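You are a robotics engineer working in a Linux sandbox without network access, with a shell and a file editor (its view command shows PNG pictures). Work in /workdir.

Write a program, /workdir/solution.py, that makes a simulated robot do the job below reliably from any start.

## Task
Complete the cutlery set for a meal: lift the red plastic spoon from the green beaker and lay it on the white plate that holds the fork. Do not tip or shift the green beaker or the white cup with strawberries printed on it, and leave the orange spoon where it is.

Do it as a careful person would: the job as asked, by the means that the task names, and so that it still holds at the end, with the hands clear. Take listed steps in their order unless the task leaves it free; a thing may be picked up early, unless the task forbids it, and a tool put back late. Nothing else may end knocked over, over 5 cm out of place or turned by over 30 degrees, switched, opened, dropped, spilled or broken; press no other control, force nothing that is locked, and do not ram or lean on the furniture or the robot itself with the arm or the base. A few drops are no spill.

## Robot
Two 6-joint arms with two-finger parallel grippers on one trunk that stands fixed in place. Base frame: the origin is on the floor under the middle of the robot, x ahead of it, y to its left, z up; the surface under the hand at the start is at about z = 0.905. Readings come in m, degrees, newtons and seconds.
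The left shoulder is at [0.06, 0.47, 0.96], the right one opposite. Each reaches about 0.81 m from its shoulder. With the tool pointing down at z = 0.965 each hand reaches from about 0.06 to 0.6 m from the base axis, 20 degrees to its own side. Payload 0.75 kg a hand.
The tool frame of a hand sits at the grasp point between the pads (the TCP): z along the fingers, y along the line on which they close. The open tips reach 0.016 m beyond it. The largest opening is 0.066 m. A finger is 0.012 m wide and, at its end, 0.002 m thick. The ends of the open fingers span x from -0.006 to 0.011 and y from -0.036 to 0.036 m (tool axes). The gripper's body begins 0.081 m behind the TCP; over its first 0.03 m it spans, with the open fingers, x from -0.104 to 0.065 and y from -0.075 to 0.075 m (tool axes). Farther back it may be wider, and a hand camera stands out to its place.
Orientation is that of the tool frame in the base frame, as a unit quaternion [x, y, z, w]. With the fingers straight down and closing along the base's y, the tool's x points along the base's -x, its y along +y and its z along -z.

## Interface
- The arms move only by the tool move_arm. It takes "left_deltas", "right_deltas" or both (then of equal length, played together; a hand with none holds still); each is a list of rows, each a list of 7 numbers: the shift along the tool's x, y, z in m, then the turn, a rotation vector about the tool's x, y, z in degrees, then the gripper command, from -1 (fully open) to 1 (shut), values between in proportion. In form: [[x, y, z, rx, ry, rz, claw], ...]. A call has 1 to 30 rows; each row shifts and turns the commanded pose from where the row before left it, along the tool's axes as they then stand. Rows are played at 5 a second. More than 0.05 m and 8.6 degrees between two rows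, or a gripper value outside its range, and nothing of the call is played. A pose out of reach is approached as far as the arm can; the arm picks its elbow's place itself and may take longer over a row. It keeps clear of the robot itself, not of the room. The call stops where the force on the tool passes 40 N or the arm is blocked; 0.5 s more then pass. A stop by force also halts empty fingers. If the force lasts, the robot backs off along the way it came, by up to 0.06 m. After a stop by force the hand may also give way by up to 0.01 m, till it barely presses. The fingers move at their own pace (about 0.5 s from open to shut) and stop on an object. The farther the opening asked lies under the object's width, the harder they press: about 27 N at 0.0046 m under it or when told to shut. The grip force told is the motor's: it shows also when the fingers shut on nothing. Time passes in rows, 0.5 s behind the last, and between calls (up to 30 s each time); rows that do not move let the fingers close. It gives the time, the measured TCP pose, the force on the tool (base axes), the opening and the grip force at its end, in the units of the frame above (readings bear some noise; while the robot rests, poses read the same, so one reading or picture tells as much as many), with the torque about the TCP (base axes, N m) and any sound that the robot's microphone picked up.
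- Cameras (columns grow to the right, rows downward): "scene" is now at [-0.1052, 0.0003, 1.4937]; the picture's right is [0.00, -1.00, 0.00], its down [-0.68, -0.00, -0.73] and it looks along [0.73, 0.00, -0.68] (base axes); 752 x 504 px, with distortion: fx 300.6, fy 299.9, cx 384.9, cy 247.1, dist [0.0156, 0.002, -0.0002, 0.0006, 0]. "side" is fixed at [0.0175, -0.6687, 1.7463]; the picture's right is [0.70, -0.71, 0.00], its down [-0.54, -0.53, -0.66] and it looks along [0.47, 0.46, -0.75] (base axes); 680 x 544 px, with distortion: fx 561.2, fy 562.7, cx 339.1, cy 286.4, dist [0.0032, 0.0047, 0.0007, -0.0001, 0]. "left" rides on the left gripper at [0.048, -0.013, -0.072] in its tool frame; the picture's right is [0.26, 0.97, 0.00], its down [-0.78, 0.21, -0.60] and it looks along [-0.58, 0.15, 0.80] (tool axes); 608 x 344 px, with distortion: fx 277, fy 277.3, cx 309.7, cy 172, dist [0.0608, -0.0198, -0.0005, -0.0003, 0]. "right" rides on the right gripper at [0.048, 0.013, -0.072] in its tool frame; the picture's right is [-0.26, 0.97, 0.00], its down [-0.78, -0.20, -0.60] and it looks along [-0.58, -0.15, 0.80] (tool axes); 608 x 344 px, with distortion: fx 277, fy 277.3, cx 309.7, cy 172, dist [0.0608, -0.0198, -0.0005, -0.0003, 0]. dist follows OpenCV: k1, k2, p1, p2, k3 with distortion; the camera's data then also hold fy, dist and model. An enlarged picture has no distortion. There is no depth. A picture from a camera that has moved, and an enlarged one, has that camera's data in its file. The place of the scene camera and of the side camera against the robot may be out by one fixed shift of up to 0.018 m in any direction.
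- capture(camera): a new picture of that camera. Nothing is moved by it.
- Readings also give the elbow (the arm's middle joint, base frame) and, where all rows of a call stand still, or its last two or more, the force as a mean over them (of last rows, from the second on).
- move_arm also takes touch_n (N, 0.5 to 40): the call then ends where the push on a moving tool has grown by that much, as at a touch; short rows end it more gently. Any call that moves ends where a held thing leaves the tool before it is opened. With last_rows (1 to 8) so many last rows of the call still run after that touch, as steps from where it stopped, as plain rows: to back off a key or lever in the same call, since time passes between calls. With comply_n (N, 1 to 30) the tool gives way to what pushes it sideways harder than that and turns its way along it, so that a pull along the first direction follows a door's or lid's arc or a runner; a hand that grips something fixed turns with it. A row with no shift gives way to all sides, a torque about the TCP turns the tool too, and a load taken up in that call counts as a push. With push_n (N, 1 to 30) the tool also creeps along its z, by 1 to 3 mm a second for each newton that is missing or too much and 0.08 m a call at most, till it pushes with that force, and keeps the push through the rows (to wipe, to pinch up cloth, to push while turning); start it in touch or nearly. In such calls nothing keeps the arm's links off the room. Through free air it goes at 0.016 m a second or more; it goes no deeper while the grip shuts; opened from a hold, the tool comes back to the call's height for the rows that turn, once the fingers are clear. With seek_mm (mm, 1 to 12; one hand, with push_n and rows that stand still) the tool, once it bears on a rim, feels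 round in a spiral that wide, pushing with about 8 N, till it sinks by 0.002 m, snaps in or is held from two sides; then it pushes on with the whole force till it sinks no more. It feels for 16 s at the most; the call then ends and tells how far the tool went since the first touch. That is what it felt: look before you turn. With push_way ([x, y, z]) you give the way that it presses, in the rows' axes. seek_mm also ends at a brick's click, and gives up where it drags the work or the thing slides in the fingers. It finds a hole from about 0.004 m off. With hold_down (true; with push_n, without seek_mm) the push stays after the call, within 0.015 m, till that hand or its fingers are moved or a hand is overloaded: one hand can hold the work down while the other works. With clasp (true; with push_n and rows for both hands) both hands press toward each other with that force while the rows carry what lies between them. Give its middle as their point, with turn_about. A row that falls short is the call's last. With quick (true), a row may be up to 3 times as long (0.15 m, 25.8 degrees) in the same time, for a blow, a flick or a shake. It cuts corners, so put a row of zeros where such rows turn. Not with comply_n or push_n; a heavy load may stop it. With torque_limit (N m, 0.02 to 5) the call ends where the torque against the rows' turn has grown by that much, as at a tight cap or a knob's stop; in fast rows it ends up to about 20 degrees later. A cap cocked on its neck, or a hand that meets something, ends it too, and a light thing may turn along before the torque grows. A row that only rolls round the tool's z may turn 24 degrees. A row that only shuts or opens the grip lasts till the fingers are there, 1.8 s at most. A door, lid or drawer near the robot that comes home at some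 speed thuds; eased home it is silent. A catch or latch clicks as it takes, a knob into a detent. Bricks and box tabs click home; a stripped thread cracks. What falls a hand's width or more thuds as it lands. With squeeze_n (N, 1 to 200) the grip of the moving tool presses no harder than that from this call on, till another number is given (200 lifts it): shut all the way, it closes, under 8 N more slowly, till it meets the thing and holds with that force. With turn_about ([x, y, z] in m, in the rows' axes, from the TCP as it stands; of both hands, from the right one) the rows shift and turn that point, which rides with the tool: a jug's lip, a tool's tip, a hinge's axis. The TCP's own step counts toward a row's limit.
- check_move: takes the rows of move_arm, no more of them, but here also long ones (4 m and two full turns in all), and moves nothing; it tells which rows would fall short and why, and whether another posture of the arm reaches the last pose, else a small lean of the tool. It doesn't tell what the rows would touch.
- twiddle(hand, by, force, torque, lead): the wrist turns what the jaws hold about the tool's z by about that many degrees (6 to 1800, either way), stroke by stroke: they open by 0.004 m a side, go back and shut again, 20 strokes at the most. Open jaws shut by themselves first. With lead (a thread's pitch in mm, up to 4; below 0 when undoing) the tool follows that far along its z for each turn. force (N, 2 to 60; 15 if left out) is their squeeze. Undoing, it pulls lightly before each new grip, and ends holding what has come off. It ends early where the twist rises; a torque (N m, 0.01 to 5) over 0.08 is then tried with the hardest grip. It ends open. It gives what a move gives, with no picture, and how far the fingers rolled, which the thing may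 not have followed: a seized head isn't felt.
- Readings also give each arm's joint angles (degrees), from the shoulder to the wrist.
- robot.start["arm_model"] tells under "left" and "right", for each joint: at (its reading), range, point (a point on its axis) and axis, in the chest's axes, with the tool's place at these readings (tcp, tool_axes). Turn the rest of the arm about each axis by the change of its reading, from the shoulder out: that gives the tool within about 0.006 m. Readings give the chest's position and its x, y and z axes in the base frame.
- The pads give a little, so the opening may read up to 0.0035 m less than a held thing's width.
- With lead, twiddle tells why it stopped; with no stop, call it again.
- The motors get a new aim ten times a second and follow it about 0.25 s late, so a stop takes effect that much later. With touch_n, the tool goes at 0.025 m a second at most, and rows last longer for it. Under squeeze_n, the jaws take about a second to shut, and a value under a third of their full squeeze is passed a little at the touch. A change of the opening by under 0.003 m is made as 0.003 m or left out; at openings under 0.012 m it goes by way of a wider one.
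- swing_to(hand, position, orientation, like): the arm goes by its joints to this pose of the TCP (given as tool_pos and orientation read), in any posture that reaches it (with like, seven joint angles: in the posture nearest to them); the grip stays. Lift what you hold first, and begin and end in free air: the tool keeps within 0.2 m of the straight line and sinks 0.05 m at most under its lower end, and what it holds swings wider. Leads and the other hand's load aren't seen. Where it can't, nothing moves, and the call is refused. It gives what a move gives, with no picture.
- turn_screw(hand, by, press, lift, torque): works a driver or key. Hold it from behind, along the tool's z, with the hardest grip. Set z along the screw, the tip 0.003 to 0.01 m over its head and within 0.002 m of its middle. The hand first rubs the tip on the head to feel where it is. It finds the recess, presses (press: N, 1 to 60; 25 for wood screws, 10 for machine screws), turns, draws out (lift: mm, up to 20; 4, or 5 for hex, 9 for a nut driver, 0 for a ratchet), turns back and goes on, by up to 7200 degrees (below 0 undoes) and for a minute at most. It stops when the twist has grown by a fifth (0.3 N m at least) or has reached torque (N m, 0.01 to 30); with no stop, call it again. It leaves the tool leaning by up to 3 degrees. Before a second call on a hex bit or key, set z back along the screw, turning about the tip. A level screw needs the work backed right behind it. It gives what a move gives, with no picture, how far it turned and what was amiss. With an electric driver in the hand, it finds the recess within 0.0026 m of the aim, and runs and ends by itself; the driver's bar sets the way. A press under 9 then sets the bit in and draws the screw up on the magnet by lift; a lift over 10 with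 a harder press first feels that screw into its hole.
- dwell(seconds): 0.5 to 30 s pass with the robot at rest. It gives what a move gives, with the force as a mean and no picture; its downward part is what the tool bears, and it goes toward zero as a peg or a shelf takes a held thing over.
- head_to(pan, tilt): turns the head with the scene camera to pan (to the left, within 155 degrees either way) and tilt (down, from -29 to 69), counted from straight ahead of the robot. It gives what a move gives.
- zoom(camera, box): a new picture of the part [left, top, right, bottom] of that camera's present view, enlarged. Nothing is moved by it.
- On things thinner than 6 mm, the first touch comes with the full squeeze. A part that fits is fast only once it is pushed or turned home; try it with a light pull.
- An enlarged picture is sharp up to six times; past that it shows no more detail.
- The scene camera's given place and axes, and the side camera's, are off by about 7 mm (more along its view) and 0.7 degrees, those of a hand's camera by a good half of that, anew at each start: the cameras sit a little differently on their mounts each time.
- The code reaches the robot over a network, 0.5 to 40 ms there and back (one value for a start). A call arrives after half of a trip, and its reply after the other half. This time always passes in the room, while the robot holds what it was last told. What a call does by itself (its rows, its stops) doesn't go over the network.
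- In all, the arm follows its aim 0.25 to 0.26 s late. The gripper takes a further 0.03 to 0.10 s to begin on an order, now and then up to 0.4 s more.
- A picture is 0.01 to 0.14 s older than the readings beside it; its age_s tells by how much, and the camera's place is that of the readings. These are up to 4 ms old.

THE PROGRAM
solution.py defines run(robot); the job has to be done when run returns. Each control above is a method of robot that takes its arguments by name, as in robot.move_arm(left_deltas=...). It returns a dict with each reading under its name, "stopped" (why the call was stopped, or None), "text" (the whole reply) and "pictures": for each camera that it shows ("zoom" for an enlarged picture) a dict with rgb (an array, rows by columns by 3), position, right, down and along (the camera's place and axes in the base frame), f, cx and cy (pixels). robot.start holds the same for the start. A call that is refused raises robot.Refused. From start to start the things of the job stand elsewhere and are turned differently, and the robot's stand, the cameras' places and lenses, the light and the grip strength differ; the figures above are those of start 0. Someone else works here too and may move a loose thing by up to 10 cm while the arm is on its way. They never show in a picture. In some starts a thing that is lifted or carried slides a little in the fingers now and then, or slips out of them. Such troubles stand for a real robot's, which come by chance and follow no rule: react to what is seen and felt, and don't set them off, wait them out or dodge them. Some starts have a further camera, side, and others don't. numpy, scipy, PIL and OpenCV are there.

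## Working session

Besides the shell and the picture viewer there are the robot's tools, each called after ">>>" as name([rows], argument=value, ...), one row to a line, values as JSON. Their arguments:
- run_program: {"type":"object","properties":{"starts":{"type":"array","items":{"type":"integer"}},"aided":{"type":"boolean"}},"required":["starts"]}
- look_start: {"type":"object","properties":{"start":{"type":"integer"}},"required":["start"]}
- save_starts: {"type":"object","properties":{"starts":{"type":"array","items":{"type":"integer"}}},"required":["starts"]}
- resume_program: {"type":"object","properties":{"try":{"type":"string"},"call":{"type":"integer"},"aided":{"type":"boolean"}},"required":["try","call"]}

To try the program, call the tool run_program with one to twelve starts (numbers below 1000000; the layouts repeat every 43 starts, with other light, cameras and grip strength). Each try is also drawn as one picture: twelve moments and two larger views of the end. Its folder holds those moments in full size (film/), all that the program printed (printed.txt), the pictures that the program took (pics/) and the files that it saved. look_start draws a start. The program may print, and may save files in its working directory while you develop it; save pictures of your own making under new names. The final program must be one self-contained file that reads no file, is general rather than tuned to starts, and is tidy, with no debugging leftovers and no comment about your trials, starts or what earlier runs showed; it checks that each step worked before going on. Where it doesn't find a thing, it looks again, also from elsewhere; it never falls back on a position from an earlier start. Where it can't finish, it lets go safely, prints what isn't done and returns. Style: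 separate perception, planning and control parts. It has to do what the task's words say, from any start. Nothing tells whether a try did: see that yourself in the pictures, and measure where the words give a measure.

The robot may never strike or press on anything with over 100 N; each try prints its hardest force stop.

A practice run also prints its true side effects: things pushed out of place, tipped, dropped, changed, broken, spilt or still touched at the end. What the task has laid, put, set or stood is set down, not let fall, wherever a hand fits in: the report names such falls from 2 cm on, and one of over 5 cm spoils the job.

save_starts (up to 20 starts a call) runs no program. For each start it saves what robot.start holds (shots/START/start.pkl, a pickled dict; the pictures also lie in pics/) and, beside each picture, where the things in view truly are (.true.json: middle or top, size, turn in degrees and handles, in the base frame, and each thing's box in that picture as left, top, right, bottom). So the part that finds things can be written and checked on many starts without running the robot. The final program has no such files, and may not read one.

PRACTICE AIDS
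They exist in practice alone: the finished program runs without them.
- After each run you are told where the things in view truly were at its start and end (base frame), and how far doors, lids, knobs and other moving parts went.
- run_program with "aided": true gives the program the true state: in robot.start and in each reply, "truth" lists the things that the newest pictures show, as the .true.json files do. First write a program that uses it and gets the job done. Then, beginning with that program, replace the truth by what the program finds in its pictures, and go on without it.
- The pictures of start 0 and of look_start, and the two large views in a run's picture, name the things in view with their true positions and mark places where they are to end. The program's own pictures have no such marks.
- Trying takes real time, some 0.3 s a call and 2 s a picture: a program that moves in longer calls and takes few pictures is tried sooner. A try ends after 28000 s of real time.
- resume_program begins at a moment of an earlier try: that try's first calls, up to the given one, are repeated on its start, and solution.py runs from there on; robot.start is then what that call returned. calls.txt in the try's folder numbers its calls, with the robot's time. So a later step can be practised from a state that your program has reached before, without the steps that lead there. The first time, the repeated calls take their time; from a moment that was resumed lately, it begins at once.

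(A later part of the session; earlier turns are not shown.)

```bash
cd /workdir && ls && wc -l dev/src/*.py && cat dev/src/a_head.py dev/src/b_perc.py
```

```text
dev
pics
runs
shots
solution.py
start0
  172 dev/src/a_head.py
  449 dev/src/b_perc.py
  443 dev/src/c_plan.py
  476 dev/src/d_ctl.py
 1540 total
"""Lift the red spoon off the green beaker and lay it on the plate, beside the fork.

Perception fits outlines of the things to pictures; planning samples grasps, hand-overs
and places and checks them for reach and clearance; control drives the soft arms by joint
targets and corrects them by the hand cameras. Poses are 4x4 matrices, in m and radians.
"""
from dataclasses import dataclass, replace
from itertools import product

import cv2
import numpy as np
from scipy.ndimage import map_coordinates
from scipy.optimize import least_squares
from scipy.spatial.transform import Rotation

DEG = np.pi / 180
COUNTER_Z = 0.905
OTHER_SIDE = {'left': 'right', 'right': 'left'}


class Setback(Exception):
    """A step did not work out; the job has to be looked at anew."""


# ======================================================================================
# Geometry and the shapes of things
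# ======================================================================================

def shift(x=0.0, y=0.0, z=0.0):
    """Translations; like all that follows, it takes arrays of values as well."""
    p = np.stack(np.broadcast_arrays(x, y, z), -1)
    pose = np.tile(np.eye(4), p.shape[:-1] + (1, 1))
    pose[..., :3, 3] = p
    return pose


def turn(axis, angle):
    i, j = {'x': (1, 2), 'y': (2, 0), 'z': (0, 1)}[axis]
    pose = np.tile(np.eye(4), np.shape(angle) + (1, 1))
    pose[..., i, i] = pose[..., j, j] = np.cos(angle)
    pose[..., j, i] = np.sin(angle)
    pose[..., i, j] = -np.sin(angle)
    return pose


def motion(twist):
    """The pose for a shift and a rotation vector."""
    pose = shift(*twist[:3])
    pose[:3, :3] = Rotation.from_rotvec(twist[3:]).as_matrix()
    return pose


def twist_of(pose):
    return np.r_[pose[:3, 3], Rotation.from_matrix(pose[:3, :3]).as_rotvec()]


inverse = np.linalg.inv


def carry(pose, points):
    return np.asarray(points) @ np.swapaxes(pose[..., :3, :3], -1, -2) + pose[..., None, :3, 3]


def combos(*values):
    """All combinations of the values, as one flat array for each argument."""
    return [a.ravel() for a in np.meshgrid(*values, indexing='ij')]


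def spread(xy, yaw, tilt=None, z=0.0):
    """Standard deviations of a pose: shift along and turn about its x, y and z."""
    tilt = 0.0 if tilt is None else tilt
    return np.maximum([xy, xy, z, tilt * DEG, tilt * DEG, yaw * DEG], 1e-5)


def ring(rx, z, ry=None, x=0.0, count=48):
    a = np.linspace(0, 2 * np.pi, count, endpoint=False)
    return np.c_[x + rx * np.cos(a), (ry or rx) * np.sin(a), np.full(count, z)]


@dataclass
class Thing:
    """Convex pieces of one colour, with a pose and how well that is known."""
    colour: str
    pieces: list
    pose: np.ndarray = None
    sigma: np.ndarray = None
    screens: tuple = ()  # pieces that go with it and may hide it, such as fingers that hold it

    def at(self, pose, sigma=None):
        return replace(self, pose=pose, sigma=spread(0, 0) if sigma is None else sigma)

    @property
    def place(self):
        return self.pose[:3, 3]

    @property
    def points(self):
        return carry(self.pose, np.vstack(self.pieces))


# The spoon's x runs from the bowl to the handle's end, its z out of the bowl's hollow.
SPOON_END, BOWL_X, BOWL_LENGTH, BOWL_WIDTH = 0.073, -0.052, 0.023, 0.015
HANDLE_X, HANDLE_WIDTH = (-0.031, 0.0673, 0.0712, SPOON_END), (0.0036, 0.0076, 0.0061, 0.0027)
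HANDLE_Z = (-0.0013, 0.0002)
SPOON = Thing('red', [
    np.vstack([ring(k * BOWL_LENGTH, z, k * BOWL_WIDTH, BOWL_X, 32)
               for k, z in ((1, 0.0047), (0.75, 0.0), (0.3, -0.003))]),
    np.array([(x, side * w, z) for x, w in zip(HANDLE_X, HANDLE_WIDTH)
              for side in (1, -1) for z in HANDLE_Z])])
SPOON_AXIS = np.linspace((-SPOON_END, 0, 0), (SPOON_END, 0, 0), 15)
SPOON_UNDERSIDE = np.array([(BOWL_X, 0, -0.003)] + [(x, 0, HANDLE_Z[0]) for x in np.linspace(-0.03, SPOON_END, 21)])
SPOON_WEIGHT = (-0.015, 0, 0)  # its centre of mass
BEAKER_RADIUS, BEAKER_HEIGHT = 0.0346, 0.085
BEAKER = Thing('green', [np.vstack([ring(BEAKER_RADIUS, BEAKER_HEIGHT), ring(0.0266, 0.0)])])
CUP_RADIUS, CUP_HEIGHT = 0.049, 0.1
CUP = Thing('white', [np.vstack([ring(CUP_RADIUS, CUP_HEIGHT), ring(0.047, 0.012), ring(0.04, 0.0)])])
ORANGE_SPOON = np.array([[0.036, 0, 0.09], [0.058, 0, 0.141]])  # its free end, in the cup's frame
PLATE_RADIUS, PLATE_FLOOR, PLATE_HEIGHT = 0.125, 0.005, 0.019
PLATE = Thing('white', [np.vstack([ring(PLATE_RADIUS, PLATE_HEIGHT, count=96), ring(0.07, 0.0)])])

FULL_OPENING, FINGER_END = 0.066, 0.016


def finger(opening, side, depths):
    """Corners of a finger's cross-sections, in the tool frame."""
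    corners = []
    for z in depths:
        low, high, thick = (np.interp(z, (-0.081, -0.05, -0.02, FINGER_END), v) for v in (
            (-0.018, -0.028, -0.012, -0.002), (0.014, 0.022, 0.015, 0.009), (0.028, 0.028, 0.02, 0.001)))
        corners += product((low, (low + high) / 2, high),
                           (side * opening / 2, side * (opening / 2 + thick)), (z,))
    return np.array(corners)


def fingertips(opening):
    return np.vstack([finger(opening, side, [FINGER_END]) for side in (1, -1)])


def finger_pieces(opening):
    return [finger(opening, side, depths) for side in (1, -1)
            for depths in ((FINGER_END, -0.02), (-0.02, -0.06))]


def finger_edge(opening, side):
    """The line round a fingertip that the hand camera sees."""
    return (np.array([[0.015, 0.02, -0.02], [0.0089, 0.0002, FINGER_END], [-0.0014, 0.0001, FINGER_END],
                      [-0.0139, 0.0034, -0.02]]) + (0, opening / 2, 0)) * (1, side, 1)


def hand_boxes(side, opening):
    """Boxes (low corner, high corner) that enclose a gripper: its body, then its fingers."""
    camera_y = sorted((0, 0.028 if side == 'right' else -0.028))
    boxes = [((-0.03, -0.075, -0.111), (0.03, 0.075, -0.081)),
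             ((0.036, camera_y[0], -0.095), (0.065, camera_y[1], -0.064)),
             ((-0.11, -0.022, -0.135), (-0.06, 0.022, -0.09)),
             ((-0.06, -0.035, -0.16), (0.06, 0.035, -0.1)),
             ((-0.03, -0.03, -0.24), (0.03, 0.03, -0.16))]
    cuts = (-0.081, -0.05, -0.032, -0.018, -0.008, 0, 0.006, 0.012, FINGER_END)
    for (back, front), sign in product(zip(cuts, cuts[1:]), (1, -1)):
        section = finger(opening, sign, [(back + front) / 2])
        boxes.append(((*section.min(0)[:2], back), (*section.max(0)[:2], front)))
    return np.array(boxes)


BODY_BOXES = 5


def points_of(boxes, step=0.026):
    return np.vstack([np.stack(combos(*(np.linspace(a, b, int((b - a) / step) + 2)
                                        for a, b in zip(*box))), -1) for box in boxes])


# ======================================================================================
# Perception
# ======================================================================================

def ramp(value, low, high):
    return np.clip((value - low) / (high - low), 0, 1)


class View:
    """A picture with its camera, split into how much each pixel looks like each colour."""

    def __init__(self, picture):
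        self.origin = np.array(picture['position'], float)
        self.axes = np.array([picture['right'], picture['down'], picture['along']], float)
        self.focal = np.array([picture['f'], picture.get('fy', picture['f'])])
        self.centre = np.array([picture['cx'], picture['cy']]) - 0.5
        self.distortion = list(picture.get('dist', (0, 0)))[:2]
        self.size = np.array(picture['rgb'].shape[1::-1])
        rgb = cv2.GaussianBlur(np.asarray(picture['rgb'], np.float32), (0, 0), 0.8) + 1
        tints = (rgb / rgb.mean(2, keepdims=True))[::4, ::4].reshape(-1, 3)
        cast = np.median(np.vstack([tints[np.ptp(tints, axis=1) < 0.25], np.ones((1, 3), np.float32)]), 0)
        r, g, b = np.moveaxis(rgb / cast, 2, 0)
        grey = np.minimum(np.minimum(r, g), b)
        yellow = np.maximum(g - b, 0)
        self.likeness = {
            'red': ramp((r - g - 1.5 * yellow) / (r + 20), 0.07, 0.27),
            'green': ramp((g - np.maximum(r, b) - 0.7 * np.maximum(r - b, 0)) / (g + 20), 0.1, 0.3),
            'orange': ramp((r - g) / (r + 20), 0.2, 0.35) * ramp(yellow / (r + 20), 0.08, 0.18),
            'white': ramp(grey / np.percentile(grey, 97), 0.35, 0.6)}
        # Edges are placed on plain channel sums, in which blur does not move them.
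        self.signal = {'red': r - g, 'green': g - (r + b) / 2, 'white': (r + g + b) / 3}

    def moved(self, pose):
        """Moves the camera rigidly, to set its place right."""
        self.origin, self.axes = carry(pose, [self.origin])[0], self.axes @ pose[:3, :3].T
        return self

    def project(self, points):
        p = (points - self.origin) @ self.axes.T
        xy = p[..., :2] / np.maximum(p[..., 2:], 0.02)
        r2 = np.minimum((xy ** 2).sum(-1, keepdims=True), 2.0)
        k1, k2 = self.distortion
        return self.centre + self.focal * xy * (1 + r2 * (k1 + r2 * k2))

    def cast_to(self, pixels, z):
        """Where the rays of these pixels meet the level z (distortion left aside)."""
        rays = np.c_[(pixels - self.centre) / self.focal, np.ones(len(pixels))] @ self.axes
        return self.origin + rays * (z - self.origin[2]) / np.minimum(rays[:, 2:], -1e-3)

    def shows(self, pixels, margin=0):
        return ((pixels >= margin) & (pixels <= self.size - 1 - margin)).all(-1)

    @staticmethod
    def sample(image, pixels):
        return map_coordinates(image, [pixels[..., 1], pixels[..., 0]], order=1)

    def share(self, colour, poses, points):
        """For each pose, the share of its points that fall on the colour."""
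        return self.sample(self.likeness[colour], self.project(carry(poses, points))).mean(-1)

    def seeds(self, colour, z, step):
        """Places in the work area at which the level z shows the colour."""
        v, u = np.nonzero(self.likeness[colour] > 0.6)
        places = np.unique(np.round(self.cast_to(np.c_[u, v], z)[:, :2] / step), axis=0) * step
        return places[((places > WORK_AREA[0]) & (places < WORK_AREA[1])).all(1)]

    def facing(self, places):
        """Poses on the counter whose x points at the camera."""
        to_camera = self.origin[:2] - places
        return shift(*places.T, COUNTER_Z) @ turn('z', np.arctan2(*to_camera.T[::-1]))


WORK_AREA = np.array([[0.28, -0.58], [0.88, 0.48]])


# ---- Fitting outlines ---------------------------------------------------------------

def hull_of(pixels):
    return cv2.convexHull(pixels.astype(np.float32), returnPoints=False)[:, 0]


def outward(edges):
    return np.c_[edges[:, 1], -edges[:, 0]] / np.maximum(np.hypot(*edges.T), 1e-9)[:, None]


def outside_by(polygon, pixels):
    normals = outward(np.roll(polygon, -1, 0) - polygon)
    return (pixels @ normals.T - (polygon * normals).sum(1)).max(-1)


def outlines(view, things, covers):
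    """For each thing, points on its visible outline and their normals in the picture.

    Things come nearest first; covers are point sets that hide what lies behind them.
    """
    def polygon(points):
        pixels = view.project(points)
        order = hull_of(pixels)
        return points[order], pixels[order]

    hiding = [(polygon(points)[1], 4.0) for points in covers]
    result = []
    for thing in things:
        hiding += [(polygon(carry(thing.pose, piece))[1], 4.0) for piece in thing.screens]
        hulls = [polygon(carry(thing.pose, piece)) for piece in thing.pieces]
        points, normals = [], []
        for corners, pixels in hulls:
            edges = np.roll(pixels, -1, 0) - pixels
            run = np.r_[0, np.cumsum(np.hypot(*edges.T))]
            spacing = np.clip(run[-1] / 80, 2.0, 8.0)
            along = np.interp(np.arange(0, run[-1], spacing), run, np.arange(len(run)))
            k = np.minimum(along.astype(int), len(edges) - 1)
            p = corners[k] + (along - k)[:, None] * (np.roll(corners, -1, 0) - corners)[k]
            seen = view.project(p)
            free = view.shows(seen, 4) & ((p - view.origin) @ view.axes[2] > 0.03)
            for other, margin in hiding + [(h[1], 1.0) for h in hulls if h[1] is not pixels]:
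                free &= outside_by(other, seen) > margin
            points.append(p[free])
            normals.append(outward(edges)[k][free])
        hiding += [(h[1], 3.0) for h in hulls]
        result.append((np.vstack(points), np.vstack(normals)))
    return result


def best_slide(view, things, lines, reach):
    """The shift in the picture that lays the outlines best on borders of their colours."""
    steps = np.arange(-reach, reach + 1, 3.0)
    slides = np.stack(combos(steps, steps), -1)
    score = np.zeros(len(slides))
    for thing, (points, normals) in zip(things, lines):
        likeness = cv2.GaussianBlur(view.likeness[thing.colour], (0, 0), 2.0)
        pixels = view.project(points[::2]) + slides[:, None]
        inner, outer = pixels - 4 * normals[::2], pixels + 6 * normals[::2]
        score += ((view.sample(likeness, inner) - view.sample(likeness, outer))
                  * view.shows(outer)).sum(1)
    return slides[np.argmax(score * (1 - 0.2 * (slides ** 2).sum(1) / reach ** 2))]


def find_edges(view, colour, pixels, normals, reach):
    """How far along each normal the colour ends, and whether it ends there at all."""
    steps = np.arange(-reach - 3, reach + 3.1, 0.5)
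    line = pixels[:, None] + steps[:, None] * normals[:, None]
    signal, likeness = view.sample(view.signal[colour], line), view.sample(view.likeness[colour], line)
    drop = signal[:, 4:-8] - signal[:, 8:-4]
    border = (np.maximum(likeness[:, :-12], likeness[:, 3:-9]) - likeness[:, 12:]) * view.shows(line[:, 12:])
    steps = steps[6:-6]
    crest = (drop > 4) & (drop >= np.roll(drop, 1, 1)) & (drop >= np.roll(drop, -1, 1))
    score = crest * np.sqrt(np.abs(drop)) * ramp(border, 0.1, 0.4) / (1 + (steps / reach) ** 2)
    rows, peak = np.arange(len(pixels)), np.clip(score.argmax(1), 1, len(steps) - 2)
    before, top, after = (drop[rows, peak + k] for k in (-1, 0, 1))
    fine = np.clip((after - before) / np.maximum(2 * (2 * top - before - after), 1e-6), -1, 1)
    return steps[peak] + 0.5 * fine, score[rows, peak] > 1


@dataclass
class Fit:
    things: list
    correction: np.ndarray  # takes the camera from where it is read to where it is
    quality: list           # for each thing, the share of its visible outline that was met
    seen: list              # for each thing, the number of outline points in view

    @property
    def match(self):
        return np.dot(self.quality, self.seen) / max(sum(self.seen), 20)


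def fit_outlines(view, things, mount, mount_sigma, reach, covers=(), start=0.0):
    """Moves the things and the camera, each within its sigma, till the outlines match.

    The camera moves with the frame mount; reach is the largest miss expected, in pixels.
    """
    sigma = np.concatenate([mount_sigma] + [thing.sigma for thing in things])
    state = np.zeros((len(things) + 1, 6))
    state[0] = start

    def current():
        correction = mount @ motion(state[0]) @ inverse(mount)
        poses = [thing.pose @ motion(x) for thing, x in zip(things, state[1:])]
        return correction, poses, [t.at(inverse(correction) @ p) for t, p in zip(things, poses)]

    def lever(frame, points, pull):
        return np.c_[pull @ frame[:3, :3], np.cross(points - frame[:3, 3], pull) @ frame[:3, :3]]

    slide = best_slide(view, things, outlines(view, things, covers), reach) if reach > 8 else 0.0
    for search in np.clip(reach * np.array([.4, .4, .25, .25, .15, .1, .06, 0, 0, 0]), 3, 24).round():
        correction, poses, apparent = current()
        rows, misses, quality, seen = [], [], [], []
        for k, (points, normals) in enumerate(outlines(view, apparent, covers)):
            pixels = view.project(points)
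            miss, found = find_edges(view, things[k].colour, pixels + slide, normals, search)
            pull = np.stack([((view.project(points + 1e-4 * e) - pixels) * normals).sum(1) / 1e-4
                             for e in np.eye(3)], 1)
            row = np.zeros((len(points),) + state.shape)
            row[:, 0], row[:, k + 1] = -lever(mount, points, pull), lever(apparent[k].pose, points, pull)
            rows.append(row.reshape(len(points), state.size)[found])
            misses.append((miss + (slide * normals).sum(1))[found])
            quality.append((found & (np.abs(miss) < 2)).sum() / max(len(points), 1))
            seen.append(len(points))
        rows, misses, step = np.vstack(rows) * sigma, np.concatenate(misses), np.zeros(state.size)
        for scale in (None, search / 2, search / 3, search / 3):
            weight = 1 / (1 + ((misses - rows @ step) / scale) ** 2) if scale else np.ones(len(misses))
            weighted = rows.T * weight / search ** 2
            step = np.linalg.solve(weighted @ rows + np.eye(state.size),
                                   weighted @ misses - state.ravel() / sigma)
        state += (step * sigma).reshape(state.shape)
        slide = 0.0
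    correction, poses, _ = current()
    return Fit([t.at(p) for t, p in zip(things, poses)], correction, quality, seen)


def search_outlines(view, things, mount, mount_sigma, reach, covers):
    """Fits from several starts, each turned about the first thing, till one matches well."""
    centre = carry(inverse(mount), [things[0].place])[0]
    turns = np.random.default_rng(0).normal(size=(10, 3)) * mount_sigma[3:]
    best = None
    for rotation in np.vstack([np.zeros(3), turns]):
        fit = fit_outlines(view, things, mount, mount_sigma, reach, covers,
                           np.r_[np.cross(centre, rotation), rotation])
        best = fit if best is None or fit.match > best.match else best
        if best.match > 0.88:
            break
    return best


class CameraMount:
    """Learns how far a hand camera sits off its given place, from the fingertips it shows."""
    ACROSS, ALONG = np.arange(-0.009, 0.0091, 0.0006), np.arange(-0.014, 0.0141, 0.002)

    def __init__(self):
        self.shifts = np.stack(combos(self.ACROSS, self.ACROSS, self.ALONG), -1)  # camera axes
        self.score = -0.003 * ((self.shifts / (0.003, 0.003, 0.005)) ** 2).sum(1)

    def learn(self, view, tool, opening):
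        shade = np.log(view.signal['white'] + 25)
        points, normals = [], []
        for side in (1, -1):
            corners = carry(tool, finger_edge(opening, side))
            across = outward(np.diff(view.project(corners), axis=0))
            for k, share in enumerate((np.linspace(0.3, 0.93, 12), np.linspace(0.2, 0.8, 6),
                                       np.linspace(0.07, 0.7, 12))):
                points += list(corners[k] + share[:, None] * (corners[k + 1] - corners[k]))
                normals += [1.5 * across[k]] * len(share)
        pixels = view.project(np.array(points) - (self.shifts @ view.axes)[:, None])
        step = np.abs(view.sample(shade, pixels + normals) - view.sample(shade, pixels - normals))
        self.score += np.tanh(step / 0.6).mean(1)

    def set_right(self, view):
        weight = np.exp((self.score - self.score.max()) / (0.02 * self.score.max()))
        return view.moved(shift(*(weight @ self.shifts / weight.sum() @ view.axes)))


# ---- Finding the things on the counter ----------------------------------------------

def refine(view, *things, height_sigma=0.002):
    """Fits things to a survey picture, whose camera may sit a little high or low."""
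    return fit_outlines(view, things, shift(*view.origin), spread(0, 0, z=height_sigma), 8)


def wall_points(radius, heights, angles):
    a, z = combos(np.array(angles) * DEG, heights)
    return np.c_[radius * np.cos(a), radius * np.sin(a), z]


def find_beaker(view):
    places = view.seeds('green', COUNTER_Z + BEAKER_HEIGHT / 2, 0.004)
    if not len(places):
        return None
    poses, heights = view.facing(places), np.linspace(0.008, 0.075, 6)
    inner = np.vstack([wall_points(0.024, heights, (-80, -40, 0, 40, 80)), ring(0.027, 0.083, count=12)])
    outer = np.vstack([wall_points(0.04, heights, (-90, 90)), wall_points(0.036, [0], (-30, 0, 30))])
    score = view.share('green', poses, inner) - 0.7 * view.share('green', poses, outer)
    fit = refine(view, BEAKER.at(shift(*places[score.argmax()], COUNTER_Z), spread(0.01, 0)))
    return fit.things[0] if score.max() > 0.6 and fit.quality[0] > 0.5 else None


def find_cup(view):
    """The white cup, by its two rows of prints; its x points where the orange spoon leans."""
    upper, lower = 0.068, 0.032
    berries = view.facing(view.seeds('red', COUNTER_Z + upper, 0.003))
    if not len(berries):
        return None
    poses = berries[:, None] @ turn('z', np.arange(-20, 21, 4) * DEG) @ shift(-CUP_RADIUS)
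    poses, tall = poses.reshape(-1, 4, 4), np.array([-0.005, 0, 0.005])
    prints = np.vstack([wall_points(CUP_RADIUS, upper + tall, (-44, -40, -36, -4, 0, 4, 36, 40, 44)),
                        wall_points(CUP_RADIUS, lower + tall, (-60, -24, -20, -16, 16, 20, 24, 60))])
    gaps = np.vstack([wall_points(CUP_RADIUS, [upper, 0.053, 0.088], (-20, 20)),
                      wall_points(CUP_RADIUS, [lower, 0.05, 0.014], (-40, 0, 40))])
    score = (view.share('red', poses, prints) - view.share('red', poses, gaps)
             + 0.7 * view.share('white', poses, ring(CUP_RADIUS - 0.002, CUP_HEIGHT))
             - 0.3 * view.share('white', poses, ring(CUP_RADIUS + 0.007, CUP_HEIGHT)))
    if score.max() < 0.85:
        return None
    cup = CUP.at(poses[score.argmax()])
    yaws = cup.pose @ turn('z', np.arange(0, 360, 4) * DEG)
    rod = np.linspace(*ORANGE_SPOON, 12)
    aside = 0.01 * view.axes[0]
    flanks = [view.share('orange', shift(*(side * aside)) @ yaws, rod) for side in (1, -1)]
    return cup.at(yaws[np.argmax(view.share('orange', yaws, rod) - 0.4 * sum(flanks))])


def find_plate(view):
    """The plate, with its x along the fork on it, and the fork's y.

    The plate's known size also sets the camera's height right for the other searches.
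    """
    places = view.seeds('white', COUNTER_Z + PLATE_HEIGHT, 0.008)
    if not len(places):
        return None
    poses = shift(*places.T, COUNTER_Z)
    score = (view.share('white', poses, ring(PLATE_RADIUS - 0.012, PLATE_HEIGHT))
             - view.share('white', poses, ring(PLATE_RADIUS + 0.012, PLATE_HEIGHT)))
    fit = refine(view, PLATE.at(poses[score.argmax()], spread(0.01, 0)), height_sigma=0.012)
    if score.max() < 0.45 or fit.quality[0] < 0.4:
        return None
    plate = fit.things[0]
    view.moved(fit.correction)
    inside = np.zeros(view.size[::-1], np.uint8)
    border = view.project(carry(plate.pose, ring(PLATE_RADIUS - 0.008, PLATE_HEIGHT)))
    cv2.fillConvexPoly(inside, border.round().astype(np.int32), 1)
    inside[cv2.dilate(view.likeness['red'] + view.likeness['green'], np.ones((9, 9))) > 0.3] = 0
    relief = cv2.morphologyEx(view.signal['white'], cv2.MORPH_GRADIENT, np.ones((5, 5)))
    relief = (ramp(relief, 10, 40) * inside).astype(np.float32)
    yaw, offset = combos(np.arange(-90, 90, 4) * DEG, np.arange(-0.1, 0.1, 0.004))
    lines = turn('z', yaw) @ shift(y=offset, z=0.012)
    strip = np.stack(combos(np.linspace(-0.12, 0.12, 40), (-0.005, 0, 0.005), [0]), -1)
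    score = view.sample(relief, view.project(carry(plate.pose @ lines, strip))).mean(1)
    if score.max() < 0.1:
        return None
    return plate.at(plate.pose @ turn('z', yaw[score.argmax()])), offset[score.argmax()]


# How far the spoon's tilt (degrees) and height may differ from those expected on each support.
UNEVENNESS = {'rim': (0.7, 0.0007), 'floor': (2, 0.001), 'bottom': (4, 0.003)}


def spoon_contrast(view, poses):
    x = np.linspace(-0.025, 0.068, 12)
    bowl = ring(0.014, 0.002, 0.007, BOWL_X, 8)
    around = np.vstack([np.c_[x, side * np.full(12, 0.012), 0 * x] for side in (1, -1)]
                       + [ring(0.031, 0, 0.021, BOWL_X, 10)[1:], [[0.082, 0, 0]] * 3])
    inner = np.vstack([np.c_[x, 0 * x, 0 * x], bowl])
    return view.share('red', poses, inner) - view.share('red', poses, around)


def come_to_rest(scene, pose):
    """The spoon at this place and heading, as it would lie on the counter or the plate."""
    level = shift(*pose[:2, 3]) @ turn('z', np.arctan2(pose[1, 0], pose[0, 0]))
    poses = level @ turn('y', np.arange(-20, 21) * DEG)
    underside = carry(poses, SPOON_UNDERSIDE)
    poses = shift(z=(scene.floor(underside) - underside[..., 2]).max(1)) @ poses
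    return poses[carry(poses, [SPOON_WEIGHT])[:, 0, 2].argmin()]


def find_spoon(view, scene):
    """The red spoon and what it rests on: the beaker's 'rim', its 'bottom', or the 'floor'."""
    yaws = np.arange(0, 360, 5) * DEG

    def lying(z, step, keep=lambda places: slice(None)):
        places = view.seeds('red', z, step)
        places = places[keep(places)]
        k, yaw = combos(np.arange(len(places)), yaws)
        return shift(*places[k].T, z) @ turn('z', yaw) @ shift(-BOWL_X)

    def over_beaker(places):
        return np.hypot(*(places - scene.beaker.place[:2]).T) < BEAKER_RADIUS + 0.01

    def along_ray(pose, z):
        ray = pose[:3, 3] - view.origin
        return shift(*(ray * (z - pose[2, 3]) / ray[2])) @ pose

    def ways_to_lie(pose):
        """On top of whatever is there, or flat on the counter and under the plate's rim."""
        flat = along_ray(pose, COUNTER_Z + 0.003)
        for _ in range(3):
            pose = come_to_rest(scene, along_ray(pose, come_to_rest(scene, pose)[2, 3]))
        apart = np.linalg.norm(carry(flat, SPOON_AXIS) - scene.plate.place, axis=1).min()
        return [pose] + [flat] * bool(PLATE_RADIUS - 0.04 < apart < PLATE_RADIUS + 0.01)

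    yaw, steep, out = combos(yaws, np.arange(45, 70, 4) * DEG, (0, 0.004, 0.008))
    standing = turn('z', yaw) @ shift(out - 0.022, 0, 0.005) @ turn('y', -steep) @ shift(SPOON_END)
    guesses = {'rim': lying(COUNTER_Z + BEAKER_HEIGHT + 0.003, 0.004, over_beaker),
               'floor': lying(COUNTER_Z + 0.01, 0.006),
               'bottom': scene.beaker.pose @ standing}
    best, best_quality = (None, None), 0.55
    for support, poses in guesses.items():
        if not len(poses):
            continue
        guess = poses[spoon_contrast(view, poses).argmax()]
        for pose in ways_to_lie(guess) if support == 'floor' else [guess]:
            things = [scene.spoon_at(pose, spread(0.006, 5, *UNEVENNESS[support]))]
            if support != 'floor':
                things.append(scene.beaker.at(scene.beaker.pose, spread(0.003, 0)))
            fit = refine(view, *things)
            if fit.quality[0] > best_quality:
                best, best_quality = (fit.things[0], support), fit.quality[0]
    return best


@dataclass
class Scene:
    plate: Thing = None
    fork_y: float = 0.0
    beaker: Thing = None
    cup: Thing = None
    spoon: Thing = None
    support: str = None

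    def missing(self):
        return [name for name in ('plate', 'beaker', 'cup', 'spoon') if getattr(self, name) is None]

    def complete_from(self, view):
        """Looks in this view for whatever has not been found yet."""
        found = find_plate(view)
        if found and self.plate is None:
            self.plate, self.fork_y = found
        self.beaker = self.beaker or find_beaker(view)
        self.cup = self.cup or find_cup(view)
        if self.plate and self.beaker and not self.spoon:
            self.spoon, self.support = find_spoon(view, self)

    @property
    def by_beaker(self):
        return self.support in ('rim', 'bottom')

    @property
    def spoon_is_on_plate(self):
        reach = np.linalg.norm((self.spoon.points - self.plate.place)[:, :2], axis=1).max()
        return self.support == 'floor' and reach < PLATE_RADIUS - 0.005

    def spoon_at(self, pose, sigma):
        """The spoon at this pose; where it lies on the counter, the plate may hide part of it."""
        screens = [carry(inverse(pose), self.plate.points)] * bool(pose[2, 3] < COUNTER_Z + PLATE_FLOOR)
        return replace(SPOON.at(pose, sigma), screens=screens)

    def move(self, pose):
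        for thing in (self.plate, self.beaker, self.cup, self.spoon):
            thing.pose = pose @ thing.pose

    def floor(self, points):
        """Height of the counter, or of the plate on it, under the points."""
        r = np.hypot(*np.moveaxis(points[..., :2] - self.plate.place[:2], -1, 0))
        return COUNTER_Z + np.interp(r, (0.075, PLATE_RADIUS - 0.01, PLATE_RADIUS, PLATE_RADIUS + 0.002),
                                     (PLATE_FLOOR, PLATE_HEIGHT, PLATE_HEIGHT, 0))

    @property
    def fork(self):
        return carry(self.plate.pose, [[x, self.fork_y, 0.012] for x in (-PLATE_RADIUS, PLATE_RADIUS)])
```

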